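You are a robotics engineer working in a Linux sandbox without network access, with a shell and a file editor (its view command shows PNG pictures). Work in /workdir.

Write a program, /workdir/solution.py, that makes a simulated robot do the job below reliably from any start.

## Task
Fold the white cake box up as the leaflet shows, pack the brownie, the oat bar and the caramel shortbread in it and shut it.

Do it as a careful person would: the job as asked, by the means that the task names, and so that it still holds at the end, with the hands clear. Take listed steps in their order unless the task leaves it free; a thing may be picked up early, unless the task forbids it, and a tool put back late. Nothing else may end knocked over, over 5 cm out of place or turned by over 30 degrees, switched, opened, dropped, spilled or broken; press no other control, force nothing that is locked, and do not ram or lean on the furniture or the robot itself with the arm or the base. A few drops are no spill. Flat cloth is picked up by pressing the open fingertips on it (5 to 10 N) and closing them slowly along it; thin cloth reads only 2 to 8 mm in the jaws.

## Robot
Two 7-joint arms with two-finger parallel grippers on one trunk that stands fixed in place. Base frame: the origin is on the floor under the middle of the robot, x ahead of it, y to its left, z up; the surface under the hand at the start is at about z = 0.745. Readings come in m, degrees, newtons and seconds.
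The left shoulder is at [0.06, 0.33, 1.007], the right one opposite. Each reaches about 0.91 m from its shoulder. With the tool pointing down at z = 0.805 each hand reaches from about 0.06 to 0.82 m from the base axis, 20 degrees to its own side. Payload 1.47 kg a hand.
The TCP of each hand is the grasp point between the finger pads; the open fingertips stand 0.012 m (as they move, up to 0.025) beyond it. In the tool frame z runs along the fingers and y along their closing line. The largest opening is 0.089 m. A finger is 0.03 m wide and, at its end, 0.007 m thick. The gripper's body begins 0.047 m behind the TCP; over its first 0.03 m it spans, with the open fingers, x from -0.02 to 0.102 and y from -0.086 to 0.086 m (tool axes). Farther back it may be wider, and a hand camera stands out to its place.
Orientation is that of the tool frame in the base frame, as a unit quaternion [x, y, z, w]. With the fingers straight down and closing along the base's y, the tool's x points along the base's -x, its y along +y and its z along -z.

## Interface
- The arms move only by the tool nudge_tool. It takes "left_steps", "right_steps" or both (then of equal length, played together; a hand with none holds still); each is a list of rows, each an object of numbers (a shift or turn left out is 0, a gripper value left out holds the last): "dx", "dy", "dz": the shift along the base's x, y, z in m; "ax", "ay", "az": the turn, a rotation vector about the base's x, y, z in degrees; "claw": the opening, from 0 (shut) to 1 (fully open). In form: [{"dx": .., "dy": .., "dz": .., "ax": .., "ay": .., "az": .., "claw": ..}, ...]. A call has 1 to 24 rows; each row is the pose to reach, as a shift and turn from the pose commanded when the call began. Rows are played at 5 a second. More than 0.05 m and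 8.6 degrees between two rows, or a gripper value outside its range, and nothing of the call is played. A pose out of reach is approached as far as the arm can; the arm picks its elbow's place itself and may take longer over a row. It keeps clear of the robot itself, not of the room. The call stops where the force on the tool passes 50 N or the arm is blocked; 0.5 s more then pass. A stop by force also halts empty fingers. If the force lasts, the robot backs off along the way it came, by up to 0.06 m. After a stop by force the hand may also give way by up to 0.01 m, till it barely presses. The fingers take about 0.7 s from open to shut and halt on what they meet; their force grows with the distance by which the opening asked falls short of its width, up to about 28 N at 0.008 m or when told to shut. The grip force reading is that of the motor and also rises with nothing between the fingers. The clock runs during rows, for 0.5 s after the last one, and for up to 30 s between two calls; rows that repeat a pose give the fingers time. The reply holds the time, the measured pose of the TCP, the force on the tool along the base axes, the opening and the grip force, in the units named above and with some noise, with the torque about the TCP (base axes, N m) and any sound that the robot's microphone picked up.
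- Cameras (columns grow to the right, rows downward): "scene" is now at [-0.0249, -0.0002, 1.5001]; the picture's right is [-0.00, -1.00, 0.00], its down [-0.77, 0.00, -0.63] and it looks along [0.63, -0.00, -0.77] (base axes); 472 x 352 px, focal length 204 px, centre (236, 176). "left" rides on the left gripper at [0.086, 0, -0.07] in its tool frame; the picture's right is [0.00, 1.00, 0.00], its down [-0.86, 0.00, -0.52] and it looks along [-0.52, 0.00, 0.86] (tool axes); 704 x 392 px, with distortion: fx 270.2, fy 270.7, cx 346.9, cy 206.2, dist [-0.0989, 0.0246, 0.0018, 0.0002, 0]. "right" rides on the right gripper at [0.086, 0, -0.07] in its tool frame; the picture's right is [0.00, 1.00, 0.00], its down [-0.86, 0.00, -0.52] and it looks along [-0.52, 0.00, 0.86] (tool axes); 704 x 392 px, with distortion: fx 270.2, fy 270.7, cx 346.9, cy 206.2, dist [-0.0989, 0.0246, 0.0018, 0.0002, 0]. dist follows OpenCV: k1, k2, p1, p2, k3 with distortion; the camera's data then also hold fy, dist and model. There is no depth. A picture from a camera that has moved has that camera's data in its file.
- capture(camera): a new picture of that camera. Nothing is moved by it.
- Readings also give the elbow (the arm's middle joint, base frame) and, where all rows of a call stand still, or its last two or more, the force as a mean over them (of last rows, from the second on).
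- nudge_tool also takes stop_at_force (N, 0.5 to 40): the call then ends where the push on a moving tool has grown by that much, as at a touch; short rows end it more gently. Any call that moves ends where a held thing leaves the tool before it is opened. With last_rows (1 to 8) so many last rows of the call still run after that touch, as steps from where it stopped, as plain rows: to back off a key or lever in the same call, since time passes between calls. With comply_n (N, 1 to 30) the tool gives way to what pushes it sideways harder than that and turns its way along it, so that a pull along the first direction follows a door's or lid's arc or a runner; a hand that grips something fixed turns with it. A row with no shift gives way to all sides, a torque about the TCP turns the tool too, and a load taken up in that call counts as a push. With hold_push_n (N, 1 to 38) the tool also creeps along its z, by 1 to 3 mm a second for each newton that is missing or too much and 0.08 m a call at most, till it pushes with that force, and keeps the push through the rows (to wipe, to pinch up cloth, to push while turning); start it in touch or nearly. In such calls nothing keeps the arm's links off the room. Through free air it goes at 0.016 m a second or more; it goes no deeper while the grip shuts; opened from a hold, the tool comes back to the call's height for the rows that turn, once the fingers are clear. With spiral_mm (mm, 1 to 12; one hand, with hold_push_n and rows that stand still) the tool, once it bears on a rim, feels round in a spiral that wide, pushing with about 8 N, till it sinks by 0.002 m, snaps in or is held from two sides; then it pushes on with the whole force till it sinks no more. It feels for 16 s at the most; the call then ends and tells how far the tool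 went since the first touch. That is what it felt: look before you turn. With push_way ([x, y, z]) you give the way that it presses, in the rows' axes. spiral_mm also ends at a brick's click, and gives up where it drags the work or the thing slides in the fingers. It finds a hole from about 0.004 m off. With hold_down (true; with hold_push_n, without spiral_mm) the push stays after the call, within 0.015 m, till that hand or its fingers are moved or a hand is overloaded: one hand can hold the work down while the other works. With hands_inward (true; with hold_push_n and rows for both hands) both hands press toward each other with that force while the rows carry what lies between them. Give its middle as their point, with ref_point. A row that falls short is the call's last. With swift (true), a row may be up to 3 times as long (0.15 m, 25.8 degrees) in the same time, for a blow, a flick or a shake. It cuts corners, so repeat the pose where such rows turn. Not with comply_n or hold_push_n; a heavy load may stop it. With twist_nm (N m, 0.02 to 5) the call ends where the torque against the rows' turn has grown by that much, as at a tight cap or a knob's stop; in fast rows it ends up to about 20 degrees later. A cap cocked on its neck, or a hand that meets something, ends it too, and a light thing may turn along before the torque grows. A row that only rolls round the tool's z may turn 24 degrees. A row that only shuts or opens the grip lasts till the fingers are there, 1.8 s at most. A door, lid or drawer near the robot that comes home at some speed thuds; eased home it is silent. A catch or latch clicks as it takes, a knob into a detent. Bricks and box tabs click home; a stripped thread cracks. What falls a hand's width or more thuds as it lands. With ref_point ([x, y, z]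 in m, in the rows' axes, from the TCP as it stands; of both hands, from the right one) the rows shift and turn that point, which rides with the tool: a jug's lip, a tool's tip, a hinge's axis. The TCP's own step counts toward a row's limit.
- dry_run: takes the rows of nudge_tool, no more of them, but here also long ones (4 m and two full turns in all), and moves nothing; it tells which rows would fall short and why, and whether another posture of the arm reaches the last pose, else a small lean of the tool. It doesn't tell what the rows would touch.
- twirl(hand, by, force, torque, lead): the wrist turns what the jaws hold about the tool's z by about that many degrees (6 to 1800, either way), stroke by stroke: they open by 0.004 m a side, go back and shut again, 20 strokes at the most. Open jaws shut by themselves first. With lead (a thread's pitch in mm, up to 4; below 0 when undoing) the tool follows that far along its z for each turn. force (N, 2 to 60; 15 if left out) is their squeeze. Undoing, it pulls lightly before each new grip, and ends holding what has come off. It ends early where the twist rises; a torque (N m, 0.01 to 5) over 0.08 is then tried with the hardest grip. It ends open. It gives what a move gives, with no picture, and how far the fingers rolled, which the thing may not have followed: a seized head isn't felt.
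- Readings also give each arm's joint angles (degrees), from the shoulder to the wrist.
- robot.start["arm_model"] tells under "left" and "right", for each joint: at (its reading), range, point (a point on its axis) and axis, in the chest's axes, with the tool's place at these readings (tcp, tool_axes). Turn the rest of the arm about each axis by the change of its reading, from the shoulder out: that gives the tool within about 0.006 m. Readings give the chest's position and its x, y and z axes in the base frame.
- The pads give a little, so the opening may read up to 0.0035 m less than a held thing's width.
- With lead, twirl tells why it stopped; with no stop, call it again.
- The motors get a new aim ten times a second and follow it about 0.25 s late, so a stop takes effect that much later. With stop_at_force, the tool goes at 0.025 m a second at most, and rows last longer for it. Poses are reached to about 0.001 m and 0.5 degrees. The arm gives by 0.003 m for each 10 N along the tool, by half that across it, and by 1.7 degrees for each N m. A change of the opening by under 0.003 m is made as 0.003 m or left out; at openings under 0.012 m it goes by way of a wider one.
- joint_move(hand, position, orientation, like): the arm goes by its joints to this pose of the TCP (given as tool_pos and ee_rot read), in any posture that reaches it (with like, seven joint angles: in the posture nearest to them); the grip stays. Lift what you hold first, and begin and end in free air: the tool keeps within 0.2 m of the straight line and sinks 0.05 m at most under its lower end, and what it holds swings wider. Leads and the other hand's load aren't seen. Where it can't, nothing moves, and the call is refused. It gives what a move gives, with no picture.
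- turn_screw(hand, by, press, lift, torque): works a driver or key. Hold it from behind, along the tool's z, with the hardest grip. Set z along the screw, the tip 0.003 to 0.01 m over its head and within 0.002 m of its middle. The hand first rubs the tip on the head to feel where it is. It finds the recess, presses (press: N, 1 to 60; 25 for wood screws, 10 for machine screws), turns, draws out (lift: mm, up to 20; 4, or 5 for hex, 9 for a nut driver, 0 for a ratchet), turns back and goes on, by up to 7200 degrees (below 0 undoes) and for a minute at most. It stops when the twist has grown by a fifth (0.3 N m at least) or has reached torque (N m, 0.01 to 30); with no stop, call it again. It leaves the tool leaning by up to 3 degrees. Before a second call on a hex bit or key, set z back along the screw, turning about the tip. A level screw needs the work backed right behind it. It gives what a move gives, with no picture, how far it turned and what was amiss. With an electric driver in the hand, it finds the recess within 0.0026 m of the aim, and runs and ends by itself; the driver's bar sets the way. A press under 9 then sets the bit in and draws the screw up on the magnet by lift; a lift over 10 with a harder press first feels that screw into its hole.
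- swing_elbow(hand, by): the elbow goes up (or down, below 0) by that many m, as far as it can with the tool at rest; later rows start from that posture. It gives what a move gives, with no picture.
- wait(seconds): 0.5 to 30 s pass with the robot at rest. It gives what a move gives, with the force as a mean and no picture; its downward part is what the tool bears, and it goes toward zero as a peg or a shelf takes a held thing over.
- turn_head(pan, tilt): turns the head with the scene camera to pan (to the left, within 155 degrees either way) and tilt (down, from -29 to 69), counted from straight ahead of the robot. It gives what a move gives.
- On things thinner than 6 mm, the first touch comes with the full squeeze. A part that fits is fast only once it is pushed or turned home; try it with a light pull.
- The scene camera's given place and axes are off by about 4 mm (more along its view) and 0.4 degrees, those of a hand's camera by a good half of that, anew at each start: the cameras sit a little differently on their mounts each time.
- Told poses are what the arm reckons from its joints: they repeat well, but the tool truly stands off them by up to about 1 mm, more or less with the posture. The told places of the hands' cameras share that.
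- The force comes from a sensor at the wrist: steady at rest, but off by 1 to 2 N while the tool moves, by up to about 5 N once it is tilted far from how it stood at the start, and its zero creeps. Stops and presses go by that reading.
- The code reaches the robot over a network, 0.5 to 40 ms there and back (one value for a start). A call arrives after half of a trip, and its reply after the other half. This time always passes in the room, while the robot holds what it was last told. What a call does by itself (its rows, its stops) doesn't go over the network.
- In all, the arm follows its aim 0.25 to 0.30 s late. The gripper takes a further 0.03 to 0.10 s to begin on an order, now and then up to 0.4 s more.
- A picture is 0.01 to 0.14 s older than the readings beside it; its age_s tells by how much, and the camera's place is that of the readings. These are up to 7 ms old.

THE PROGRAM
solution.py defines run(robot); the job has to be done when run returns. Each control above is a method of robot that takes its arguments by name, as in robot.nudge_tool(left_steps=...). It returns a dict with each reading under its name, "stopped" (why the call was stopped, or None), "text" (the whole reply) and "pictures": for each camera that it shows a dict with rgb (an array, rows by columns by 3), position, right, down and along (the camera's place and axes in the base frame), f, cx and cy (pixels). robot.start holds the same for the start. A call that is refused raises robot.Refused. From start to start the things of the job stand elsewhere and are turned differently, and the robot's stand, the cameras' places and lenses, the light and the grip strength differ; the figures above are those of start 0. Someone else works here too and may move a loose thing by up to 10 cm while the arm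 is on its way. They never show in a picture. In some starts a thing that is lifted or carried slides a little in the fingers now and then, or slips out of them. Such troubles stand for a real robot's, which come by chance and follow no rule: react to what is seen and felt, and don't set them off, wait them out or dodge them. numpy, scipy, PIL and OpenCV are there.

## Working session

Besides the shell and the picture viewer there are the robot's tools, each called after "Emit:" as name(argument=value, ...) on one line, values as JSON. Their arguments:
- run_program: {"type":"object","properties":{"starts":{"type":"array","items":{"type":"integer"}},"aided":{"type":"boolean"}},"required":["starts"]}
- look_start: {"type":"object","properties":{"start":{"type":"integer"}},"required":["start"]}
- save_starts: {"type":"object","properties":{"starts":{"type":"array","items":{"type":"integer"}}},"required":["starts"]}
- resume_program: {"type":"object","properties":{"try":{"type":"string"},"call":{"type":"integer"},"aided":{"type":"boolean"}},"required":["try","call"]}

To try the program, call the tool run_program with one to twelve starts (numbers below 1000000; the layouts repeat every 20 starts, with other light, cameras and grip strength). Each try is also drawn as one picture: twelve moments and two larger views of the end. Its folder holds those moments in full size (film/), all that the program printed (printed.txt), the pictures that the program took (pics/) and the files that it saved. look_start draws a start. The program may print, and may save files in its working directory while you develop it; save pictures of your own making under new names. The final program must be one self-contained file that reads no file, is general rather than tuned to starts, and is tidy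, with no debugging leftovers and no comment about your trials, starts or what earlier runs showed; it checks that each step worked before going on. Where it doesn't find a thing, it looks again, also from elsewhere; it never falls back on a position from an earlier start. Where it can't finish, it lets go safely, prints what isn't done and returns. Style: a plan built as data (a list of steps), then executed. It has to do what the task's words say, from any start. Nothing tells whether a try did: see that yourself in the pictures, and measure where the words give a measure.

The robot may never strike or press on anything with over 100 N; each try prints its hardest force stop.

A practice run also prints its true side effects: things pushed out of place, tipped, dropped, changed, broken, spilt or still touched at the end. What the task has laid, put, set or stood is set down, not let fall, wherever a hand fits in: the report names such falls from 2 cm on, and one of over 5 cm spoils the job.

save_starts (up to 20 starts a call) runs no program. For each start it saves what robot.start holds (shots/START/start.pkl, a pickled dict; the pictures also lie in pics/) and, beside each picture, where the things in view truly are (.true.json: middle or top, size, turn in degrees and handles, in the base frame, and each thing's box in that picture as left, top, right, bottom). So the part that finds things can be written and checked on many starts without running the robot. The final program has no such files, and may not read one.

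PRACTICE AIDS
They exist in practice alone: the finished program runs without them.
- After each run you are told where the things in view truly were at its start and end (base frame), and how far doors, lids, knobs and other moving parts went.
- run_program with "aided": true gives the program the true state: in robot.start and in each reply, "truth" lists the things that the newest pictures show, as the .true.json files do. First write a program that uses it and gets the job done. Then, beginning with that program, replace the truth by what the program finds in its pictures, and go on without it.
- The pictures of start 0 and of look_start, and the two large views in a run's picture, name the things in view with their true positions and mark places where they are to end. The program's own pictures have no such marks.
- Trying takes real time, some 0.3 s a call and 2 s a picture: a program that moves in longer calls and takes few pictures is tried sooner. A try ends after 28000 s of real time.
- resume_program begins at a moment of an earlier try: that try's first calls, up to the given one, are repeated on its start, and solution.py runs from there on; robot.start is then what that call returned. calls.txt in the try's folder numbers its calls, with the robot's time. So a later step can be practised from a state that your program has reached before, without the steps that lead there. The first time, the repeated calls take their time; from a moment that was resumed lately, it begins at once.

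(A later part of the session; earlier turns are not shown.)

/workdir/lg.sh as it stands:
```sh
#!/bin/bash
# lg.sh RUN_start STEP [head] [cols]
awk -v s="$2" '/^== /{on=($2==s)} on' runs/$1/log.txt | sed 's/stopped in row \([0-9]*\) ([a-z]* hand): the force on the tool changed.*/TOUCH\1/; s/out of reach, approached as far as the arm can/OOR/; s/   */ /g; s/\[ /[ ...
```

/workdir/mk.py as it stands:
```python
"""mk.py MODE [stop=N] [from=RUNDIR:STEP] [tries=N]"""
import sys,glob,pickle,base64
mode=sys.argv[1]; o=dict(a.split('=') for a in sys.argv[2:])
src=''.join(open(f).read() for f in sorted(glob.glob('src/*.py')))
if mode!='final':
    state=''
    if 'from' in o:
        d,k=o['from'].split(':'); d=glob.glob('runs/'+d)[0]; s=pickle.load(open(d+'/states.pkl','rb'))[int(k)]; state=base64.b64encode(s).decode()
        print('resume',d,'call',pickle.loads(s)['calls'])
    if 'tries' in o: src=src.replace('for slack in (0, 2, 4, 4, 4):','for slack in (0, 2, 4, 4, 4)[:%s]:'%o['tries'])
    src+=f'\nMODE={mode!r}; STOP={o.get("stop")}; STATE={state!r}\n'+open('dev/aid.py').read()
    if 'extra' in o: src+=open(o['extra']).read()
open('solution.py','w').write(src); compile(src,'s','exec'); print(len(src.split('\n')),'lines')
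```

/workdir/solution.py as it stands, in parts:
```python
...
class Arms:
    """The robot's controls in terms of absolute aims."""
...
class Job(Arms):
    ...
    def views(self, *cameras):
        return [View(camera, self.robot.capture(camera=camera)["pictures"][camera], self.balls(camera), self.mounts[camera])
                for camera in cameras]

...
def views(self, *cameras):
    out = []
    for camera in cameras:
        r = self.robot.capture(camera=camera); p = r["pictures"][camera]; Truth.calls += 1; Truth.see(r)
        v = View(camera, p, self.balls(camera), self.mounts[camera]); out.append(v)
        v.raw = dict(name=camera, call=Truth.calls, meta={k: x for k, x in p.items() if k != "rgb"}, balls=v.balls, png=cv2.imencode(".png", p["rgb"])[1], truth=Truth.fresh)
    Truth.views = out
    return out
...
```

Emit:
run_program(starts=[107,105,108,119,117,104,116], aided=true)

```text
start 107: the program ran to its end; ended at 800 s after 527 calls; force stops 1, the hardest at 50 N; side effects: none; picture: runs/072_start107/film.png
truly, at the start (base frame, m): white cake box middle [0.448, 0.197, 0.746], turned -15.0 degrees; brownie middle [0.566, -0.061, 0.765], turned -164.0 degrees; white cake box inside top [0.448, 0.198, 0.748], turned -15.0 degrees; oat bar middle [0.585, -0.149, 0.764], turned -171.0 degrees; caramel shortbread middle [0.604, -0.237, 0.764], turned -166.0 degrees; white cake box back wall middle [0.479, 0.31, 0.746], turned to -0.0 degrees (shut 90.0, open 0.0); white cake box right side middle [0.556, 0.167, 0.746], turned to 0.0 degrees (shut 90.0, open 0.0); white cake box left side middle [0.34, 0.226, 0.746], turned to 0.0 degrees (shut 90.0, open 0.0); white cake box right back ear middle [0.587, 0.279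, 0.746], turned to 0.0 degrees (shut 90.0, open 0.0); white cake box left back ear middle [0.371, 0.339, 0.746], turned to 0.0 degrees (shut 90.0, open 0.0); white cake box front wall middle [0.417, 0.084, 0.746], turned to -0.0 degrees (shut 90.0, open 0.0); white cake box lid middle [0.509, 0.418, 0.746], turned to 0.0 degrees (shut 90.0, open 0.0); white cake box wall top middle [0.409, 0.056, 0.746], turned to -0.0 degrees (shut 90.0, open 0.0); white cake box right front ear middle [0.525, 0.054, 0.746], turned to -0.0 degrees (shut 90.0, open 0.0); white cake box left front ear middle [0.309, 0.113, 0.746], turned to -0.0 degrees (shut 90.0, open 0.0); serving slate middle [0.585, -0.149, 0.749], turned -168.0 degrees
truly, at the end (base frame, m): white cake box middle [0.466, 0.152, 0.746], turned 2.0 degrees; white cake box wall top middle [0.469, 0.064, 0.798], turned to 79.5 degrees (shut 90.0, open 0.0); white cake box lid flap middle [0.469, 0.071, 0.776], turned to 89.9 degrees (shut 90.0, open 0.0); white cake box front wall middle [0.469, 0.061, 0.772], turned to 89.5 degrees (shut 90.0, open 0.0); white cake box back wall middle [0.463, 0.244, 0.772], turned to 90.0 degrees (shut 90.0, open 0.0); white cake box inner wall middle [0.469, 0.068, 0.774], turned to 99.5 degrees (shut 90.0, open 0.0); white cake box right front ear middle [0.526, 0.066, 0.772], turned to 89.6 degrees (shut 90.0, open 0.0); white cake box right back ear middle [0.521, 0.243, 0.772], turned to 89.6 degrees (shut 90.0, open 0.0); white cake box lid middle [0.466, 0.157, 0.797], turned to 90.3 degrees (shut 90.0, open 0.0); white cake box left lid wing middle [0.384, 0.151, 0.777], turned to 90.2 degrees (shut 90.0, open 0.0); white cake box right lid wing middle [0.548, 0.157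, 0.777], turned to 90.4 degrees (shut 90.0, open 0.0); white cake box right side middle [0.553, 0.155, 0.772], turned to 89.2 degrees (shut 90.0, open 0.0); white cake box left side middle [0.379, 0.15, 0.772], turned to 89.2 degrees (shut 90.0, open 0.0); serving slate middle [0.585, -0.149, 0.749], turned -168.0 degrees; cake box leaflet middle [0.77, 0.255, 0.878], turned -100.0 degrees
truly, parts that move: white cake box back wall turns from 90 (shut) to 0 (open) degrees: -0 at the start, -0.8 to 90.5 on the way, 90 at the end; white cake box right side turns from 90 (shut) to 0 (open) degrees: 0 at the start, 0 to 160.8 on the way, 89.2 at the end; white cake box left side turns from 90 (shut) to 0 (open) degrees: 0 at the start, 0 to 161.3 on the way, 89.2 at the end; white cake box right back ear turns from 90 (shut) to 0 (open) degrees: 0 at the start, -76.9 to 90 on the way, 89.6 at the end; white cake box left back ear turns from 90 (shut) to 0 (open) degrees: 0 at the start, -78.6 to 155.7 on the way, 90 at the end; white cake box front wall turns from 90 (shut) to 0 (open) degrees: -0 at the start, -0.1 to 90.5 on the way, 89.5 at the end; white cake box lid turns from 90 (shut) to 0 (open) degrees: 0 at the start, -0.4 to 90.3 on the way, 90.3 at the end; white cake box wall top turns from 90 (shut) to 0 (open) degrees: -0 at the start, -0 to 81.6 on the way, 79.5 at the end
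slide the blank to the work place: stopped in row 1 (left hand): the force on the tool passed its limit at 50 N (the readings are from after the stop); the commanded pose is now the measured one
raise the front wall: the box is not seen as it should be
raise the front wall: the jaws do not hold the inner wall
END None

start 105: the program ran to its end; ended at 769 s after 506 calls; force stops 0; side effects: none; picture: runs/072_start105/film.png
truly, at the start (base frame, m): white cake box middle [0.513, 0.194, 0.746], turned -4.0 degrees; brownie middle [0.553, -0.257, 0.765], turned 11.0 degrees; white cake box inside top [0.513, 0.196, 0.748], turned -4.0 degrees; oat bar middle [0.543, -0.167, 0.764], turned 4.0 degrees; caramel shortbread middle [0.532, -0.078, 0.764], turned 9.0 degrees; white cake box left front ear middle [0.393, 0.084, 0.746], turned to -0.0 degrees (shut 90.0, open 0.0); white cake box front wall middle [0.505, 0.077, 0.746], turned to -0.0 degrees (shut 90.0, open 0.0); white cake box left side middle [0.401, 0.202, 0.746], turned to 0.0 degrees (shut 90.0, open 0.0); white cake box wall top middle [0.503, 0.048, 0.746], turned to -0.0 degrees (shut 90.0, open 0.0); white cake box inner wall middle [0.501, 0.02, 0.746], turned to 0.0 degrees (shut 90.0, open 0.0); white cake box right front ear middle [0.617, 0.069, 0.746], turned to -0.0 degrees (shut 90.0, open 0.0); white cake box right side middle [0.625, 0.186, 0.746], turned to 0.0 degrees (shut 90.0, open 0.0); white cake box left back ear middle [0.41, 0.318, 0.746], turned to 0.0 degrees (shut 90.0, open 0.0); white cake box back wall middle [0.521, 0.311, 0.746], turned to -0.0 degrees (shut 90.0, open 0.0); white cake box right back ear middle [0.633, 0.303, 0.746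], turned to 0.0 degrees (shut 90.0, open 0.0); serving slate middle [0.543, -0.167, 0.749], turned 7.0 degrees
truly, at the end (base frame, m): white cake box middle [0.484, 0.16, 0.746], turned 0.0 degrees; white cake box wall top middle [0.485, 0.072, 0.798], turned to 77.8 degrees (shut 90.0, open 0.0); white cake box lid flap middle [0.485, 0.08, 0.776], turned to 88.8 degrees (shut 90.0, open 0.0); white cake box front wall middle [0.485, 0.069, 0.772], turned to 89.6 degrees (shut 90.0, open 0.0); white cake box inner wall middle [0.485, 0.076, 0.774], turned to 101.2 degrees (shut 90.0, open 0.0); white cake box back wall middle [0.483, 0.253, 0.772], turned to 88.9 degrees (shut 90.0, open 0.0); white cake box right front ear middle [0.542, 0.072, 0.772], turned to 89.6 degrees (shut 90.0, open 0.0); white cake box right back ear middle [0.542, 0.249, 0.772], turned to 89.5 degrees (shut 90.0, open 0.0); white cake box lid middle [0.484, 0.166, 0.797], turned to 91.2 degrees (shut 90.0, open 0.0); white cake box left lid wing middle [0.402, 0.162, 0.777], turned to 90.1 degrees (shut 90.0, open 0.0); white cake box right lid wing middle [0.566, 0.164, 0.777], turned to 90.3 degrees (shut 90.0, open 0.0); white cake box left side middle [0.397, 0.16, 0.772], turned to 89.2 degrees (shut 90.0, open 0.0); white cake box right side middle [0.571, 0.161, 0.772], turned to 89.2 degrees (shut 90.0, open 0.0); serving slate middle [0.543, -0.167, 0.749], turned 7.0 degrees
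truly, parts that move: white cake box left front ear turns from 90 (shut) to 0 (open) degrees: -0 at the start, -78 to 156.6 on the way, 89.6 at the end; white cake box front wall turns from 90 (shut) to 0 (open) degrees: -0 at the start, -0.1 to 90.6 on the way, 89.6 at the end; white cake box left side turns from 90 (shut) to 0 (open) degrees: 0 at the start, -2.1 to 161.1 on the way, 89.2 at the end; white cake box wall top turns from 90 (shut) to 0 (open) degrees: -0 at the start, -0 to 80.1 on the way, 77.8 at the end; white cake box inner wall turns from 90 (shut) to 0 (open) degrees: 0 at the start, 0 to 127.6 on the way, 101.2 at the end; white cake box right front ear turns from 90 (shut) to 0 (open) degrees: -0 at the start, -77.4 to 90.1 on the way, 89.6 at the end; white cake box right side turns from 90 (shut) to 0 (open) degrees: 0 at the start, 0 to 160.9 on the way, 89.2 at the end; white cake box left back ear turns from 90 (shut) to 0 (open) degrees: 0 at the start, -77.9 to 156.6 on the way, 90 at the end
raise the front wall: a pose is out of reach
raise the front wall: a pose is out of reach
END None

start 108: the program ran to its end; ended at 809 s after 534 calls; force stops 0; side effects: none; picture: runs/072_start108/film.png
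truly, at the start (base frame, m): white cake box middle [0.456, 0.067, 0.746], turned 45.0 degrees; brownie middle [0.434, -0.2, 0.765], turned -140.0 degrees; white cake box inside top [0.455, 0.068, 0.748], turned 45.0 degrees; oat bar middle [0.487, -0.273, 0.764], turned -147.0 degrees; caramel shortbread middle [0.54, -0.345, 0.764], turned -142.0 degrees; serving slate middle [0.487, -0.273, 0.749], turned -144.0 degrees; white cake box back wall middle [0.374, 0.15, 0.746], turned to -0.0 degrees (shut 90.0, open 0.0); white cake box right side middle [0.536, 0.146, 0.746], turned to -0.0 degrees (shut 90.0, open 0.0); white cake box right back ear middle [0.454, 0.229, 0.746], turned to 0.0 degrees (shut 90.0, open 0.0); white cake box left side middle [0.377, -0.012, 0.746], turned to 0.0 degrees (shut 90.0, open 0.0); white cake box left back ear middle [0.295, 0.071, 0.746], turned to 0.0 degrees (shut 90.0, open 0.0); white cake box front wall middle [0.539, -0.017, 0.746], turned to -0.0 degrees (shut 90.0, open 0.0); white cake box right front ear middle [0.619, 0.062, 0.746], turned to -0.0 degrees (shut 90.0, open 0.0); white cake box lid middle [0.295, 0.23, 0.746], turned to -0.0 degrees (shut 90.0, open 0.0); white cake box wall top middle [0.559, -0.037, 0.746], turned to -0.0 degrees (shut 90.0, open 0.0); white cake box right lid wing middle [0.366, 0.304, 0.746], turned to 0.0 degrees (shut 90.0, open 0.0)
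truly, at the end (base frame, m): white cake box middle [0.441, 0.144, 0.746], turned 3.0 degrees; white cake box wall top middle [0.446, 0.055, 0.798], turned to 78.9 degrees (shut 90.0, open 0.0); white cake box front wall middle [0.446, 0.052, 0.772], turned to 89.6 degrees (shut 90.0, open 0.0); white cake box inner wall middle [0.446, 0.059, 0.774], turned to 100.2 degrees (shut 90.0, open 0.0); white cake box lid flap middle [0.445, 0.063, 0.774], turned to 89.4 degrees (shut 90.0, open 0.0); white cake box back wall middle [0.435, 0.235, 0.772], turned to 90.0 degrees (shut 90.0, open 0.0); white cake box right front ear middle [0.503, 0.059, 0.772], turned to 89.6 degrees (shut 90.0, open 0.0); white cake box right back ear middle [0.494, 0.235, 0.772], turned to 89.6 degrees (shut 90.0, open 0.0); white cake box lid middle [0.44, 0.149, 0.796], turned to 90.9 degrees (shut 90.0, open 0.0); white cake box right lid wing middle [0.522, 0.15, 0.776], turned to 90.5 degrees (shut 90.0, open 0.0); white cake box left lid wing middle [0.359, 0.141, 0.776], turned to 90.2 degrees (shut 90.0, open 0.0); white cake box right side middle [0.527, 0.149, 0.772], turned to 89.3 degrees (shut 90.0, open 0.0); white cake box left side middle [0.354, 0.139, 0.772], turned to 89.3 degrees (shut 90.0, open 0.0); serving slate middle [0.487, -0.273, 0.749], turned -144.0 degrees; cake box leaflet middle [0.768, 0.139, 0.878], turned -75.0 degrees
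truly, parts that move: white cake box back wall turns from 90 (shut) to 0 (open) degrees: -0 at the start, -0.6 to 90.5 on the way, 90 at the end; white cake box right side turns from 90 (shut) to 0 (open) degrees: -0 at the start, -0 to 160.8 on the way, 89.3 at the end; white cake box right back ear turns from 90 (shut) to 0 (open) degrees: 0 at the start, -77 to 90.1 on the way, 89.6 at the end; white cake box left side turns from 90 (shut) to 0 (open) degrees: 0 at the start, 0 to 161.5 on the way, 89.3 at the end; white cake box left back ear turns from 90 (shut) to 0 (open) degrees: 0 at the start, -78.9 to 155.9 on the way, 90 at the end; white cake box front wall turns from 90 (shut) to 0 (open) degrees: -0 at the start, -0.1 to 90.6 on the way, 89.6 at the end; white cake box right front ear turns from 90 (shut) to 0 (open) degrees: -0 at the start, -77.1 to 90.2 on the way, 89.6 at the end; white cake box lid turns from 90 (shut) to 0 (open) degrees: -0 at the start, -0.4 to 90.9 on the way, 90.9 at the end
pack the oat bar: the oat bar has slipped out of the fingers
pack the caramel shortbread: the caramel shortbread has slipped out of the fingers
END None

start 119: the program ran to its end; ended at 748 s after 500 calls; force stops 0; side effects: none; picture: runs/072_start119/film.png
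truly, at the start (base frame, m): white cake box middle [0.459, 0.223, 0.746], turned 4.0 degrees; brownie middle [0.45, -0.25, 0.765], turned 9.0 degrees; white cake box inside top [0.458, 0.225, 0.748], turned 4.0 degrees; oat bar middle [0.442, -0.16, 0.764], turned 2.0 degrees; caramel shortbread middle [0.435, -0.07, 0.764], turned 7.0 degrees; serving slate middle [0.442, -0.16, 0.749], turned 5.0 degrees; white cake box inner wall middle [0.472, 0.049, 0.746], turned to 0.0 degrees (shut 90.0, open 0.0); white cake box left side middle [0.347, 0.215, 0.746], turned to 0.0 degrees (shut 90.0, open 0.0); white cake box front wall middle [0.467, 0.106, 0.746], turned to -0.0 degrees (shut 90.0, open 0.0); white cake box left front ear middle [0.356, 0.098, 0.746], turned to -0.0 degrees (shut 90.0, open 0.0); white cake box wall top middle [0.47, 0.078, 0.746], turned to -0.0 degrees (shut 90.0, open 0.0); white cake box right side middle [0.57, 0.232, 0.746], turned to 0.0 degrees (shut 90.0, open 0.0); white cake box back wall middle [0.45, 0.34, 0.746], turned to -0.0 degrees (shut 90.0, open 0.0); white cake box left back ear middle [0.338, 0.331, 0.746], turned to 0.0 degrees (shut 90.0, open 0.0); white cake box right front ear middle [0.579, 0.115, 0.746], turned to -0.0 degrees (shut 90.0, open 0.0); white cake box right back ear middle [0.561, 0.348, 0.746], turned to 0.0 degrees (shut 90.0, open 0.0)
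truly, at the end (base frame, m): white cake box middle [0.454, 0.16, 0.746], turned 3.0 degrees; white cake box wall top middle [0.458, 0.071, 0.798], turned to 80.9 degrees (shut 90.0, open 0.0); white cake box lid flap middle [0.458, 0.078, 0.776], turned to 90.0 degrees (shut 90.0, open 0.0); white cake box front wall middle [0.458, 0.068, 0.772], turned to 89.5 degrees (shut 90.0, open 0.0); white cake box inner wall middle [0.458, 0.075, 0.773], turned to 98.2 degrees (shut 90.0, open 0.0); white cake box back wall middle [0.45, 0.251, 0.772], turned to 90.0 degrees (shut 90.0, open 0.0); white cake box right front ear middle [0.516, 0.074, 0.772], turned to 89.6 degrees (shut 90.0, open 0.0); white cake box right back ear middle [0.509, 0.25, 0.772], turned to 89.6 degrees (shut 90.0, open 0.0); white cake box lid middle [0.454, 0.165, 0.797], turned to 90.2 degrees (shut 90.0, open 0.0); white cake box left lid wing middle [0.373, 0.158, 0.777], turned to 90.7 degrees (shut 90.0, open 0.0); white cake box right lid wing middle [0.536, 0.165, 0.777], turned to 90.7 degrees (shut 90.0, open 0.0); white cake box right side middle [0.541, 0.163, 0.772], turned to 89.2 degrees (shut 90.0, open 0.0); white cake box left side middle [0.368, 0.156, 0.772], turned to 89.2 degrees (shut 90.0, open 0.0); serving slate middle [0.442, -0.16, 0.749], turned 5.0 degrees; cake box leaflet middle [0.758, 0.328, 0.878], turned -81.0 degrees
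truly, parts that move: white cake box inner wall turns from 90 (shut) to 0 (open) degrees: 0 at the start, 0 to 128 on the way, 98.2 at the end; white cake box left side turns from 90 (shut) to 0 (open) degrees: 0 at the start, 0 to 161.1 on the way, 89.2 at the end; white cake box front wall turns from 90 (shut) to 0 (open) degrees: -0 at the start, -0.1 to 90.6 on the way, 89.5 at the end; white cake box left front ear turns from 90 (shut) to 0 (open) degrees: -0 at the start, -78.2 to 156.8 on the way, 89.7 at the end; white cake box wall top turns from 90 (shut) to 0 (open) degrees: -0 at the start, -0 to 83 on the way, 80.9 at the end; white cake box right side turns from 90 (shut) to 0 (open) degrees: 0 at the start, 0 to 160.7 on the way, 89.2 at the end; white cake box back wall turns from 90 (shut) to 0 (open) degrees: -0 at the start, -1.1 to 90.5 on the way, 90 at the end; white cake box left back ear turns from 90 (shut) to 0 (open) degrees: 0 at the start, -78.2 to 156.7 on the way, 90 at the end
pack the caramel shortbread: the caramel shortbread is no longer there
END None

start 117: the program ran to its end; ended at 752 s after 481 calls; force stops 0; side effects: none; picture: runs/072_start117/film.png
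truly, at the start (base frame, m): white cake box middle [0.475, 0.294, 0.746], turned -2.0 degrees; brownie middle [0.709, -0.081, 0.765], turned 134.0 degrees; white cake box inside top [0.475, 0.295, 0.748], turned -2.0 degrees; oat bar middle [0.64, -0.139, 0.764], turned 127.0 degrees; caramel shortbread middle [0.571, -0.196, 0.764], turned 132.0 degrees; white cake box left front ear middle [0.359, 0.18, 0.746], turned to -0.0 degrees (shut 90.0, open 0.0); white cake box front wall middle [0.471, 0.176, 0.746], turned to -0.0 degrees (shut 90.0, open 0.0); white cake box wall top middle [0.47, 0.148, 0.746], turned to -0.0 degrees (shut 90.0, open 0.0); white cake box inner wall middle [0.469, 0.119, 0.746], turned to 0.0 degrees (shut 90.0, open 0.0); white cake box left side middle [0.362, 0.297, 0.746], turned to 0.0 degrees (shut 90.0, open 0.0); white cake box right front ear middle [0.583, 0.173, 0.746], turned to -0.0 degrees (shut 90.0, open 0.0); serving slate middle [0.64, -0.139, 0.749], turned 130.0 degrees; white cake box right side middle [0.587, 0.29, 0.746], turned to 0.0 degrees (shut 90.0, open 0.0); white cake box left back ear middle [0.366, 0.414, 0.746], turned to 0.0 degrees (shut 90.0, open 0.0); white cake box back wall middle [0.478, 0.411, 0.746], turned to -0.0 degrees (shut 90.0, open 0.0); white cake box right back ear middle [0.59, 0.407, 0.746], turned to 0.0 degrees (shut 90.0, open 0.0)
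truly, at the end (base frame, m): white cake box middle [0.471, 0.162, 0.746], turned 2.0 degrees; white cake box wall top middle [0.473, 0.074, 0.798], turned to 78.1 degrees (shut 90.0, open 0.0); white cake box front wall middle [0.473, 0.07, 0.772], turned to 89.6 degrees (shut 90.0, open 0.0); white cake box lid flap middle [0.473, 0.082, 0.776], turned to 87.0 degrees (shut 90.0, open 0.0); white cake box inner wall middle [0.473, 0.078, 0.774], turned to 101.0 degrees (shut 90.0, open 0.0); white cake box back wall middle [0.468, 0.255, 0.772], turned to 87.6 degrees (shut 90.0, open 0.0); white cake box right front ear middle [0.531, 0.075, 0.772], turned to 89.6 degrees (shut 90.0, open 0.0); white cake box right back ear middle [0.526, 0.252, 0.772], turned to 89.7 degrees (shut 90.0, open 0.0); white cake box lid middle [0.47, 0.169, 0.797], turned to 92.7 degrees (shut 90.0, open 0.0); white cake box right lid wing middle [0.553, 0.168, 0.777], turned to 89.8 degrees (shut 90.0, open 0.0); white cake box left side middle [0.384, 0.16, 0.772], turned to 89.3 degrees (shut 90.0, open 0.0); white cake box right side middle [0.557, 0.165, 0.772], turned to 89.3 degrees (shut 90.0, open 0.0); serving slate middle [0.64, -0.139, 0.749], turned 130.0 degrees; cake box leaflet middle [0.778, 0.295, 0.878], turned -97.0 degrees
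truly, parts that move: white cake box left front ear turns from 90 (shut) to 0 (open) degrees: -0 at the start, -78.8 to 156.3 on the way, 89.6 at the end; white cake box front wall turns from 90 (shut) to 0 (open) degrees: -0 at the start, -0.1 to 90.6 on the way, 89.6 at the end; white cake box wall top turns from 90 (shut) to 0 (open) degrees: -0 at the start, -0 to 80.2 on the way, 78.1 at the end; white cake box inner wall turns from 90 (shut) to 0 (open) degrees: 0 at the start, 0 to 126.8 on the way, 101 at the end; white cake box left side turns from 90 (shut) to 0 (open) degrees: 0 at the start, 0 to 161.3 on the way, 89.3 at the end; white cake box right front ear turns from 90 (shut) to 0 (open) degrees: -0 at the start, -76.6 to 90.5 on the way, 89.6 at the end; white cake box right side turns from 90 (shut) to 0 (open) degrees: 0 at the start, 0 to 160.7 on the way, 89.3 at the end; white cake box left back ear turns from 90 (shut) to 0 (open) degrees: 0 at the start, -78.8 to 156.9 on the way, 90 at the end
END None

start 104: the program ran to its end; ended at 474 s after 288 calls; force stops 0; side effects: none; picture: runs/072_start104/film.png
truly, at the start (base frame, m): white cake box middle [0.561, 0.169, 0.746], turned 14.0 degrees; brownie middle [0.553, -0.327, 0.765], turned -3.0 degrees; white cake box inside top [0.56, 0.171, 0.748], turned 14.0 degrees; oat bar middle [0.565, -0.238, 0.764], turned -10.0 degrees; caramel shortbread middle [0.577, -0.149, 0.764], turned -5.0 degrees; serving slate middle [0.565, -0.238, 0.749], turned -7.0 degrees; white cake box left side middle [0.452, 0.142, 0.746], turned to 0.0 degrees (shut 90.0, open 0.0); white cake box left back ear middle [0.424, 0.255, 0.746], turned to 0.0 degrees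 (shut 90.0, open 0.0); white cake box left front ear middle [0.481, 0.028, 0.746], turned to -0.0 degrees (shut 90.0, open 0.0); white cake box back wall middle [0.533, 0.283, 0.746], turned to -0.0 degrees (shut 90.0, open 0.0); white cake box front wall middle [0.589, 0.055, 0.746], turned to -0.0 degrees (shut 90.0, open 0.0); white cake box left lid wing middle [0.406, 0.37, 0.746], turned to 0.0 degrees (shut 90.0, open 0.0); white cake box wall top middle [0.596, 0.027, 0.746], turned to -0.0 degrees (shut 90.0, open 0.0); white cake box inner wall middle [0.603, 0.0, 0.746], turned to 0.0 degrees (shut 90.0, open 0.0); white cake box lid middle [0.505, 0.392, 0.746], turned to 0.0 degrees (shut 90.0, open 0.0); white cake box right side middle [0.67, 0.196, 0.746], turned to 0.0 degrees (shut 90.0, open 0.0)
truly, at the end (base frame, m): white cake box middle [0.486, 0.152, 0.746], turned -1.0 degrees; brownie middle [0.553, -0.327, 0.765], turned -3.0 degrees; white cake box inside top [0.486, 0.154, 0.748], turned -1.0 degrees; oat bar middle [0.565, -0.238, 0.764], turned -10.0 degrees; caramel shortbread middle [0.577, -0.149, 0.764], turned -5.0 degrees; white cake box inner wall middle [0.485, 0.041, 0.812], turned to 72.4 degrees (shut 90.0, open 0.0); white cake box back wall middle [0.487, 0.269, 0.747], turned to 0.0 degrees (shut 90.0, open 0.0); white cake box left back ear middle [0.382, 0.263, 0.772], turned to -41.1 degrees (shut 90.0, open 0.0); white cake box wall top middle [0.485, 0.027, 0.789], turned to 5.5 degrees (shut 90.0, open 0.0); white cake box right back ear middle [0.592, 0.262, 0.772], turned to -37.3 degrees (shut 90.0, open 0.0); white cake box right front ear middle [0.543, 0.061, 0.773], turned to 86.2 degrees (shut 90.0,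 open 0.0); white cake box left side middle [0.4, 0.153, 0.772], turned to 89.9 degrees (shut 90.0, open 0.0); white cake box right side middle [0.573, 0.151, 0.772], turned to 88.6 degrees (shut 90.0, open 0.0); white cake box front wall middle [0.485, 0.045, 0.767], turned to 51.6 degrees (shut 90.0, open 0.0); white cake box left front ear middle [0.428, 0.063, 0.772], turned to 87.2 degrees (shut 90.0, open 0.0); white cake box lid middle [0.489, 0.381, 0.747], turned to -0.0 degrees (shut 90.0, open 0.0)
truly, parts that move: white cake box left side turns from 90 (shut) to 0 (open) degrees: 0 at the start, -0.5 to 161.8 on the way, 89.9 at the end; white cake box left back ear turns from 90 (shut) to 0 (open) degrees: 0 at the start, -78.9 to 0.1 on the way, -41.1 at the end; white cake box left front ear turns from 90 (shut) to 0 (open) degrees: -0 at the start, -78.9 to 157.9 on the way, 87.2 at the end; white cake box back wall turns from 90 (shut) to 0 (open) degrees: -0 at the start, -0 to 0.3 on the way, 0 at the end; white cake box front wall turns from 90 (shut) to 0 (open) degrees: -0 at the start, -0.1 to 90.8 on the way, 51.6 at the end; white cake box left lid wing turns from 90 (shut) to 0 (open) degrees: 0 at the start, 0 to 0.7 on the way, 0.5 at the end; white cake box wall top turns from 90 (shut) to 0 (open) degrees: -0 at the start, -0 to 16.5 on the way, 5.5 at the end; white cake box inner wall turns from 90 (shut) to 0 (open) degrees: 0 at the start, 0 to 123.7 on the way, 72.4 at the end
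roll the front wall over the ears: the jaws do not hold the rolled wall
roll the front wall over the ears: the inner wall jams
roll the front wall over the ears: the inner wall jams
roll the front wall over the ears: the inner wall jams
roll the front wall over the ears: the inner wall jams
FAILED 7 roll the front wall over the ears

start 116: the program ran to its end; ended at 722 s after 451 calls; force stops 0; side effects: none; picture: runs/072_start116/film.png
truly, at the start (base frame, m): white cake box middle [0.509, 0.02, 0.746], turned 9.0 degrees; brownie middle [0.789, -0.193, 0.765], turned 158.0 degrees; white cake box inside top [0.509, 0.022, 0.748], turned 9.0 degrees; oat bar middle [0.749, -0.273, 0.764], turned 151.0 degrees; caramel shortbread middle [0.709, -0.354, 0.764], turned 156.0 degrees; white cake box back wall middle [0.49, 0.136, 0.746], turned to -0.0 degrees (shut 90.0, open 0.0); white cake box right back ear middle [0.6, 0.154, 0.746], turned to 0.0 degrees (shut 90.0, open 0.0); white cake box right side middle [0.62, 0.039, 0.746], turned to 0.0 degrees (shut 90.0, open 0.0); white cake box left back ear middle [0.379, 0.117, 0.746], turned to 0.0 degrees (shut 90.0, open 0.0); white cake box left side middle [0.398, 0.002, 0.746], turned to -0.0 degrees (shut 90.0, open 0.0); white cake box lid middle [0.471, 0.247, 0.746], turned to 0.0 degrees (shut 90.0, open 0.0); white cake box front wall middle [0.528, -0.095, 0.746], turned to -0.0 degrees (shut 90.0, open 0.0); white cake box right lid wing middle [0.571, 0.267, 0.746], turned to 0.0 degrees (shut 90.0, open 0.0); white cake box left lid wing middle [0.37, 0.233, 0.746], turned to 0.0 degrees (shut 90.0, open 0.0); white cake box inner wall middle [0.537, -0.152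, 0.746], turned to -0.0 degrees (shut 90.0, open 0.0); white cake box wall top middle [0.533, -0.124, 0.746], turned to -0.0 degrees (shut 90.0, open 0.0)
truly, at the end (base frame, m): white cake box middle [0.483, 0.135, 0.746], turned -1.0 degrees; white cake box wall top middle [0.482, 0.046, 0.798], turned to 78.6 degrees (shut 90.0, open 0.0); white cake box lid flap middle [0.482, 0.054, 0.777], turned to 90.3 degrees (shut 90.0, open 0.0); white cake box front wall middle [0.482, 0.043, 0.772], turned to 89.6 degrees (shut 90.0, open 0.0); white cake box back wall middle [0.485, 0.226, 0.772], turned to 90.0 degrees (shut 90.0, open 0.0); white cake box inner wall middle [0.482, 0.05, 0.774], turned to 100.4 degrees (shut 90.0, open 0.0); white cake box right front ear middle [0.539, 0.045, 0.772], turned to 89.6 degrees (shut 90.0, open 0.0); white cake box right back ear middle [0.544, 0.222, 0.772], turned to 89.6 degrees (shut 90.0, open 0.0); white cake box lid middle [0.484, 0.14, 0.798], turned to 89.9 degrees (shut 90.0, open 0.0); white cake box right lid wing middle [0.565, 0.135, 0.778], turned to 90.7 degrees (shut 90.0, open 0.0); white cake box right side middle [0.57, 0.133, 0.772], turned to 89.2 degrees (shut 90.0, open 0.0); white cake box left side middle [0.397, 0.137, 0.772], turned to 89.2 degrees (shut 90.0, open 0.0); cake box leaflet middle [0.866, 0.181, 0.878], turned -98.0 degrees; serving slate middle [0.749, -0.273, 0.749], turned 154.0 degrees
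truly, parts that move: white cake box back wall turns from 90 (shut) to 0 (open) degrees: -0 at the start, -0.4 to 90.5 on the way, 90 at the end; white cake box right back ear turns from 90 (shut) to 0 (open) degrees: 0 at the start, -77.1 to 90.1 on the way, 89.6 at the end; white cake box right side turns from 90 (shut) to 0 (open) degrees: 0 at the start, 0 to 160.8 on the way, 89.2 at the end; white cake box left back ear turns from 90 (shut) to 0 (open) degrees: 0 at the start, -77.7 to 156.9 on the way, 90 at the end; white cake box left side turns from 90 (shut) to 0 (open) degrees: -0 at the start, -0.9 to 161 on the way, 89.2 at the end; white cake box lid turns from 90 (shut) to 0 (open) degrees: 0 at the start, -0.4 to 89.9 on the way, 89.9 at the end; white cake box front wall turns from 90 (shut) to 0 (open) degrees: -0 at the start, -0.1 to 90.5 on the way, 89.6 at the end; white cake box right lid wing turns from 90 (shut) to 0 (open) degrees: 0 at the start, -0.1 to 172 on the way, 90.7 at the end
END None
```

```bash
cd /workdir; ./lg.sh 072_start104 7 48 150; ./lg.sh 072_start104 6 40 150 | tail -6
```

```text
== 7 roll the front wall over the ears (after call 179)
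 look [486.4 151. -0.2] err [0.6 1. -0.1] 0.82 0.3s
 183 297s R [34.7 -203. 125.8] F[-0. 0.8 0.7] w59.6/0 j31/31 |[0 -1 1] t0
 184 298s R [34.3 -203.1 71.7] F[-0.5 0.2 0.2] w59.6/0 j31/31 |[0 -1 1] t0
 185 303s R [35.2 -91.5 74. ] F[-0.5 0.2 3.8] w60.8/1 j38/41 nFE=90 FW=90 WT=14 IW=50 fS=85 fFE=90 |[0 -1 1] t0
 186 305s R [35.2 -79.6 65.2] F[-0. 0.3 4.3] w53.5/0 j39/42 WT=16 IW=56 |[0 -1 1] t0
 187 310s R [39.6 -83.5 33. ] F[0.3 -6.6 14.7] w33.9/14 j39/42 nFE=98 WT=11 IW=74 fFE=96 |[0 -1 1] t0
 188 311s R [39.4 -85.3 29.3] F[1.4 -0.8 12.1] w33.6/13 j39/42 nFE=90 FW=89 WT=13 IW=79 fFE=90 |[0 -1 1] t0
 189 317s R [39.3 -85.7 27.9] F[1.6 -1. 10.5] w33.3/11 j39/42 IW=82 |[0 -1 1] t0
 190 320s R [35.6 -83.6 20.2] F[-5.9 0.8 9.5] w40.0/2 j34/36 WT=14 IW=95 |[0 -1 1] t0
 191 326s R [35.6 -85.8 19.3] F[-5.2 -1.7 9.5] w37.2/12 j34/36 FW=88 WT=9 IW=111 |[0 -1 1] t0
 192 330s R [35.9 -85.3 17.3] F[-3.7 -0.1 5.7] w44.5/3 j34/36 FW=84 WT=11 IW=110 |[0 -1 1] t0
 193 336s R [36.2 -86.1 16.8] F[-2.5 0.8 5.4] w39.5/13 j34/36 FW=86 WT=8 IW=117 fS=86 |[0 -1 1] t0
 194 339s R [36.8 -86.1 16.9] F[-2.2 0.4 5.2] w47.3/1 j34/36 nS=88 FW=82 WT=10 IW=113 fS=88 |[0 -1 1] t0
 195 345s R [36.9 -87.1 16.3] F[-1.5 -0.3 5.1] w39.5/12 j34/36 FW=85 WT=7 IW=121 |[0 -1 1] t0
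!!!! roll the front wall over the ears: the jaws do not hold the rolled wall
 196 346s R [37.1 -86.6 15.9] F[-0.6 0.9 1.1] w39.2/11 j34/36 IW=124 |[1 -1 1] t0 TOUCH2
 197 353s R [40. -88.4 21.5] F[-0. 0.4 3.6] w64.1/1 j34/36 nFE=88 FW=78 WT=10 IW=110 fFE=88 |[1 -1 1] t0
 198 356s R [56.1 -87.8 137.1] F[-0.7 0.1 -0.1] w59.9/0 j33/36 nFE=86 FW=52 WT=5 IW=72 fFE=86 |[1 -1 1] t0
 199 359s L [-2.4 88.7 122.2] F[0.4 -0.1 0. ] j-1/75 |[1 -1 1] t0
 look [486.9 150. -0.7] err [0.1 -0.2 -0.1] 0.91 FW=51.6-1.6 WT=5.4-0.3 IW=72.4-41.8 0.6s
 203 360s L [0.6 59.8 99.6] F[0.7 -0.1 0. ] j1/76
 look [487.3 150.2 -0.7] err [0.5 0. -0.1] 0.89 0.2s
 207 362s L [0.3 59.9 69.9] F[0.8 -0.1 0. ] j1/73
 208 365s L [0.1 59.9 7.9] F[0.3 -0.2 1.6] j1/67
 209 367s L [0.4 59.7 7.5] F[-2.2 -0.1 21.7] j1/66
 210 367s L [0.4 59.6 7.4] F[-0.1 1.3 24.4] j1/66
 look [487. 150.1 -0.7] err [0.2 -0.2 -0.1] 0.81 0.3s
 214 370s R [35.8 -184.4 124.8] F[-0.3 0.5 0.2] w59.9/0 j30/34
 215 371s R [35.4 -184.8 79.4] F[-0.4 -0. 0.5] w59.9/0 j30/34
 216 376s R [36.2 -81.3 61.8] F[-1.3 -1. 2.7] w52.4/1 j38/44 FW=56 WT=7 IW=91
 217 379s R [37.6 -78.6 57.4] F[-0.2 -0.7 3.5] w39.5/1 j38/44 nS=90 nFE=88 FW=60 WT=10 IW=109 fS=89 fFE=87 |[0 1 1] t0 TOUCH11
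!!!! roll the front wall over the ears: the inner wall jams
 218 380s R [37.1 -79. 56.5] F[-0.5 -1. 2.6] w51.2/1 j38/44 FW=54 IW=107 |[0 1 1] t0 TOUCH3
 219 382s R [36.6 -79.3 57.5] F[-0.4 -0.6 2. ] w59.1/1 j38/44 FW=50 WT=8 IW=102 fFE=86 |[0 1 1] t0
 220 386s R [35.9 -78.1 176.9] F[-0.5 0.3 0. ] w59.1/0 j38/43 FW=52 WT=6 IW=72 |[0 1 1] t0
 221 389s L [-1.2 91.1 121.9] F[0.4 0.2 -0.2] j-1/74 |[0 1 1] t0
 look [487.1 150.2 -0.7] err [0.3 -0.6 -0.1] 0.92 FW=51.6+1.9 WT=5.5-0.1 IW=72.4-41.8 0.6s
 225 390s L [0.3 60.1 100.4] F[0.5 -0.1 0. ] j1/76 |[0 1 1] t0
 look [487. 150.6 -0.7] err [0.2 -0.2 -0.1] 0.94 0.3s
 229 392s L [0.2 59.8 70.6] F[0.6 0.2 0.1] j1/74
 230 395s L [0.3 60.1 9. ] F[0.4 -0.1 0.1] j1/68
 231 396s L [-0.5 60.4 7.4] F[-2.5 -0. 21.7] j1/67
 232 397s L [-0.6 60.3 7.3] F[-0.5 1.5 24. ] j1/67
 look [487. 150.1 -0.7] err [0.2 -0.7 -0.1] 0.86 0.3s
 236 399s R [34.1 -173. 125.1] F[-0.2 0.3 0.2] w59.1/0 j31/35 |[0 1 1] t0
 237 400s R [35. -172.9 83.6] F[-0.4 -0. 0.3] w59.1/0 j31/36 |[0 1 1] t0
 238 405s R [34.9 -82. 61.9] F[0.3 -0.7 2.1] w52.1/1 j38/44 FW=54 WT=7 IW=90 fS=88 |[0 1 1] t0
 172 278s R [-0.6 -223.5 97.3] F[-0.5 0.5 0.2] w45.9/0 j5/-16
 173 281s R [-0.3 -161.1 25.7] F[-1.5 1.3 2.8] w3.1/25 j10/-19 WT=11 IW=46
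 174 286s R [-0.3 -123.7 68.6] F[-2.1 -0.2 3.3] w2.8/25 j50/51 nS=86 FW=45 WT=13 IW=51 |[1 0 1] t0
 175 289s R [-0.3 -144.4 126.5] F[-0.5 0.4 0.4] w29.7/0 j36/32 FW=42 WT=5 IW=26 |[1 0 1] t0
 176 292s R [-0.2 -160.8 130.9] F[-0.3 0.1 0.6] j46/124 |[1 0 1] t0
 look [486.4 150.9 -0.2] err [0.6 0.8 -0.1] 0.83 FW=42.0+0.6 WT=4.9-2.9 IW=25.7+2.1 0.4s
```

```bash
cd /workdir; for r in 072_start116 072_start117 072_start119 072_start108 072_start105 072_start107 068_start70 068_start73 068_start78 068_start80; do echo $r $(./lg.sh $r 6 80 150 | grep look | tail -1 | cut -c1-120); ./lg.sh $r 7 40 130 | grep -v look | grep -A4 "R \[3[0-9.]* -[0-9. ]* [67][0-9]" | grep " R " | sed -n 2,5p | cut -c10- | sed 's/ j[^ ]*//; s/|.*//; s/[nf]\(FE\|S\)=[0-9]* //g' | paste -sd' ' | cut -c1-260; done
```

```text
072_start116 look [479.7 141. -2.1] err [-0.9 -2.3 0. ] 0.85 FW=41.6+0.9 WT=4.2-2.5 IW=26.4+1.3 0.3s
 R [34.8 -92.3 72.7] F[-0.5 -0.9 3.4] w60.5/0 FW=90 IW=50 WT=14   R [35.3 -79.9 63.9] F[-0.3 -1.2 3.3] w52.9/1 IW=60 WT=16   R [35.6 -79.1 29.1] F[-0.3 0.6 8.3] w23.2/11 IW=127 WT=21   R [35.6 -82. 26.7] F[-2.3 2.2 9.7] w17.5/19 IW=126 WT=34 
072_start117 look [435.9 190.1 -0.8] err [1.2 -0.9 0.4] 0.82 FW=42.2-0.6 WT=4.8-2.1 IW=24.4+4.3 0.3s
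 R [35.7 -91.3 72.8] F[0. -0.5 4.5] w60.3/1 FW=90 WT=15 IW=49   R [35.7 -79.1 64. ] F[0.1 -0.6 4.4] w52.8/1 WT=17 IW=58   R [37.5 -80.6 29.2] F[-0.8 -2.4 11.4] w24.4/12 WT=20 IW=127   R [37.5 -83.3 27.1] F[-0.9 -0. 12.1] w18.8/20 WT=32 IW=126 
072_start119 look [433.2 221.1 1. ] err [-1.2 -0.3 0.1] 0.86 FW=43.2-0.5 WT=2.5-0.1 IW=27.3+1.0 0.3s
 R [35.6 -91.4 72. ] F[0.7 -0.5 3.5] w61.2/1 IW=54 FW=90 WT=12   R [35.6 -78.6 63.4] F[0.7 -0.5 3. ] w53.2/1 IW=62 WT=14   R [37.6 -80.3 30.6] F[-1.6 -3.7 13.3] w24.1/10 IW=128 WT=17   R [37.6 -83.1 27.8] F[1. 0.9 11.5] w18.9/20 IW=126 WT=31 
072_start108 look [416.6 144.4 3.6] err [0.6 -1.4 -0.1] 0.80 FW=41.5+1.4 WT=2.3-0.6 IW=28.4-0.7 0.3s
 R [36.1 -92.9 72.4] F[-1.3 -0.4 3.9] w60.3/1 FW=90 WT=12 IW=54   R [36.5 -80.6 63.9] F[-0. -0.3 3.5] w52.8/0 WT=14 IW=62   R [38.5 -79.9 31. ] F[-0.5 -0.3 11.5] w21.9/5 WT=23 IW=126   R [38.2 -83. 25.3] F[1.3 5. 7. ] w16.5/22 WT=39 IW=125 
072_start105 look [477.6 224.2 0.8] err [-0.2 -0.1 0.1] 0.89 FW=41.2-0.7 WT=3.5+0.1 IW=27.0+3.0 2.7s
 R [35.4 -92.2 72.5] F[0.4 -0.8 3.5] w60.5/1 FW=90 WT=13 IW=52 fS=86  R [35.2 -80.9 63.5] F[1.1 -0.7 3.1] w52.7/1 WT=16 IW=62  R [36.9 -81.1 29.4] F[-0.3 -1.8 10.1] w24.5/12 WT=18 IW=128  R [37. -83.7 27.2] F[0.1 1.1 10.7] w19.3/21 WT=30 IW=126
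072_start107 look [404.6 181. -2.1] err [0.2 -0.7 0. ] 0.97 FW=33.3+0.7 WT=6.1-5.5 IW=22.1+5.5 2.5s
 R [35. -98.8 80.3] F[0. -0.9 2.2] w60.0/0 FW=90 WT=13 IW=37   R [34.9 -80.7 63.8] F[0.2 -0.2 3.5] w53.6/1 WT=21 IW=56   R [35.8 -80.4 27.8] F[-1.2 -2. 8.6] w23.6/9 WT=22 IW=126   R [35.8 -82.9 25.1] F[0.6 4.2 6.4] w18.9/15 WT=34 
068_start70 look [487.9 156.1 0.7] err [-0.5 -1.5 0.3] 0.84 FW=41.9+0.3 WT=3.4-0.9 IW=27.3+1.1 0.4s
 R [36.5 -92.4 72.8] F[-0.3 -0.6 3.4] w60.0/1 FW=90 IW=53 WT=12   R [36.7 -80.5 63.9] F[-0. -0.6 3.3] w52.3/0 IW=62 WT=15   R [37. -76.3 32.6] F[0.7 -0.4 3.6] w30.5/1 IW=122 WT=12   R [37.3 -81.8 27.8] F[-1.2 2.7 10.9] w19.2/23 IW=126 WT=30 
068_start73 look [493.1 157.8 -2.9] err [0. -2.8 -0.1] 0.87 FW=41.8+0.4 WT=2.6-0.4 IW=28.2+0.1 0.3s
 R [34.7 -91.5 71.8] F[0.4 -0.6 3.4] w60.5/1 FW=90 WT=12 IW=54   R [34.7 -80. 63.3] F[0.2 -0.5 3.3] w52.8/0 WT=14 IW=63   R [35. -76.1 31.4] F[0.4 -0.7 1.1] w30.4/2 WT=10 IW=125   R [34.9 -76.8 30.6] F[0. 1.8 2.6] w29.9/1 IW=126 
068_start78 look [473.7 148.5 0.2] err [-1.4 -0.6 0.2] 0.81 FW=42.1+0.2 WT=5.3-3.0 IW=25.3+3.0 0.3s
 R [35.9 -92. 73. ] F[-0.5 -0.2 3.3] w60.5/1 FW=90 WT=15 IW=50   R [36.1 -79.8 63.8] F[-0.2 -0.4 2.7] w52.4/0 WT=18 IW=59   R [36.7 -76.9 33. ] F[-0.3 -0.4 0.5] w30.8/1 FW=89 WT=13 IW=121   R [36.5 -77.5 31.4] F[1.2 1. 2.6] w30.0/0 IW=123 
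068_start80 look [480.6 145.4 -0. ] err [-0.6 -1.3 -0. ] 0.84 FW=41.6+0.8 WT=3.0-1.0 IW=28.2-0.2 0.3s
 R [35.2 -92.8 72.9] F[0.5 0.2 3.6] w60.0/0 FW=90 WT=12 IW=53   R [35.2 -81.2 63.9] F[0.3 -0. 3.9] w53.2/1 WT=15 IW=62   R [35.8 -77.1 34. ] F[-0.6 -0.3 3.1] w29.6/1 WT=10 IW=124   R [35.7 -77.5 30.7] F[0.3 1.1 3.7] w29.3/0 IW=127 
```

```bash
cd /workdir; sed -n '/^def adjust/,$p' src/c_vision.py | sed -n '/^def broad/,/^def search/p;/^def fit/,/^$/p' | head -60; for r in runs/072* runs/068*; do echo -n "${r:14} "; grep -h "look.*[nf]S=" $r/log.txt | grep -o "[nf]S=[0-9.]*" | paste -sd' ' | tr '\n' ' '; grep -h "look.*FE=8" $r/log.txt | grep -o "[nf]FE=8[0-9.]*" | paste -sd' '; done
```

```text
def broad(folds):
    return [name for name in folds if np.ptp(PANELS[name].outline, axis=0).min() > 10]


def borne_out(views, box, folds=(), share=0.72):
    """Whether the views show this share of the box's edges, and each of these folds, as box has them."""
    whole, *parts = (support(views, box, panels) for panels in [PANELS] + [riders(name, folds) for name in broad(folds)])
    return len(whole) > 100 and whole.mean() > share and all(part.sum() > 0.6 * len(part) - 3 for part in parts)


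def fit(views, box, moved):
def fit(views, box, moved):
    """The box near this one that suits the views best. A lone or doubtful fold that has moved is sought at all angles."""
    """The box near this one that suits the views best. A lone or doubtful fold that has moved is sought at all angles."""
    free = {**{name: 0.5 for name in PANELS if abs(box[name]) > 3}, **dict.fromkeys(moved, 3), **LOOSE}
    free = {**{name: 0.5 for name in PANELS if abs(box[name]) > 3}, **dict.fromkeys(moved, 3), **LOOSE}
    best = rival = adjust(views, box, free)
    best = rival = adjust(views, box, free)
    if not moved or len(moved) > 1 and borne_out(views, best, moved):
    if not moved or len(moved) > 1 and borne_out(views, best, moved):
        return best
        return best
    for name in broad(moved):
    for name in broad(moved):
        rival = max(({**rival, name: angle} for angle in np.arange(-60, 101, 3.0)),
        rival = max(({**rival, name: angle} for angle in np.arange(-60, 101, 3.0)),
                    key=lambda state: merit(views, state, riders(name, moved), 3) - 0.03 * abs(state[name] - box[name]))
                    key=lambda state: merit(views, state, riders(name, moved), 3) - 0.03 * abs(state[name] - box[name]))
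    return max(best, adjust(views, rival, free), key=lambda state: merit(views, state))
    return max(best, adjust(views, rival, free), key=lambda state: merit(views, state))



def search(views, box, shift, swing, step=12.0):
104 fS=88.7 nS=91.3 nFE=85.2 fFE=84.0
105 fS=90.9 nS=88.9 nFE=84.5 fFE=84.6
107 fS=88.5 nS=89.5 nFE=84.7 fFE=84.4
108 fS=91.3 nS=90.1 nFE=84.5 fFE=84.4
116 fS=91.2 nS=88.9 nFE=84.5 fFE=84.5
117 fS=88.7 nS=89.8 nFE=84.8 fFE=84.4
119 fS=88.7 nS=89.2 nFE=84.7 fFE=84.4
70 fS=88.4 nS=89.5 nFE=84.5 fFE=84.4
71 fS=90.3 nS=89.3 nFE=84.0 fFE=84.7
73 fS=91.2 nS=88.8 nFE=84.6 fFE=84.5
78 fS=88.7 nS=89.7 nFE=84.6 fFE=84.5
80 fS=90.9 nS=89.5 nFE=84.7 fFE=84.4
94 fS=88.8 nS=90.0 nFE=84.7 fFE=84.3
```

```bash
cd /workdir; cat > dev/x_roll.py <<'EOF'

_go = Arms.go
def go(self, hand, way, step=35.0, **o):
    if o.get("stop_at_force") == 22:
        for i, a in enumerate(way):
            r = _go(self, hand, [a], step, **o)
            if i in (1, 3, 5): self.views("left", "right", "scene")
            if r: return r
        raise SystemExit
    return _go(self, hand, way, step, **o)
Arms.go = go
EOF
python3 mk.py vision from=072_start104:7 stop=8 tries=1 extra=dev/x_roll.py; sed -i 's/raise SystemExit/raise Trouble("stop")/' solution.py dev/x_roll.py
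```

```text
resume runs/072_start104 call 179
1646 lines
```

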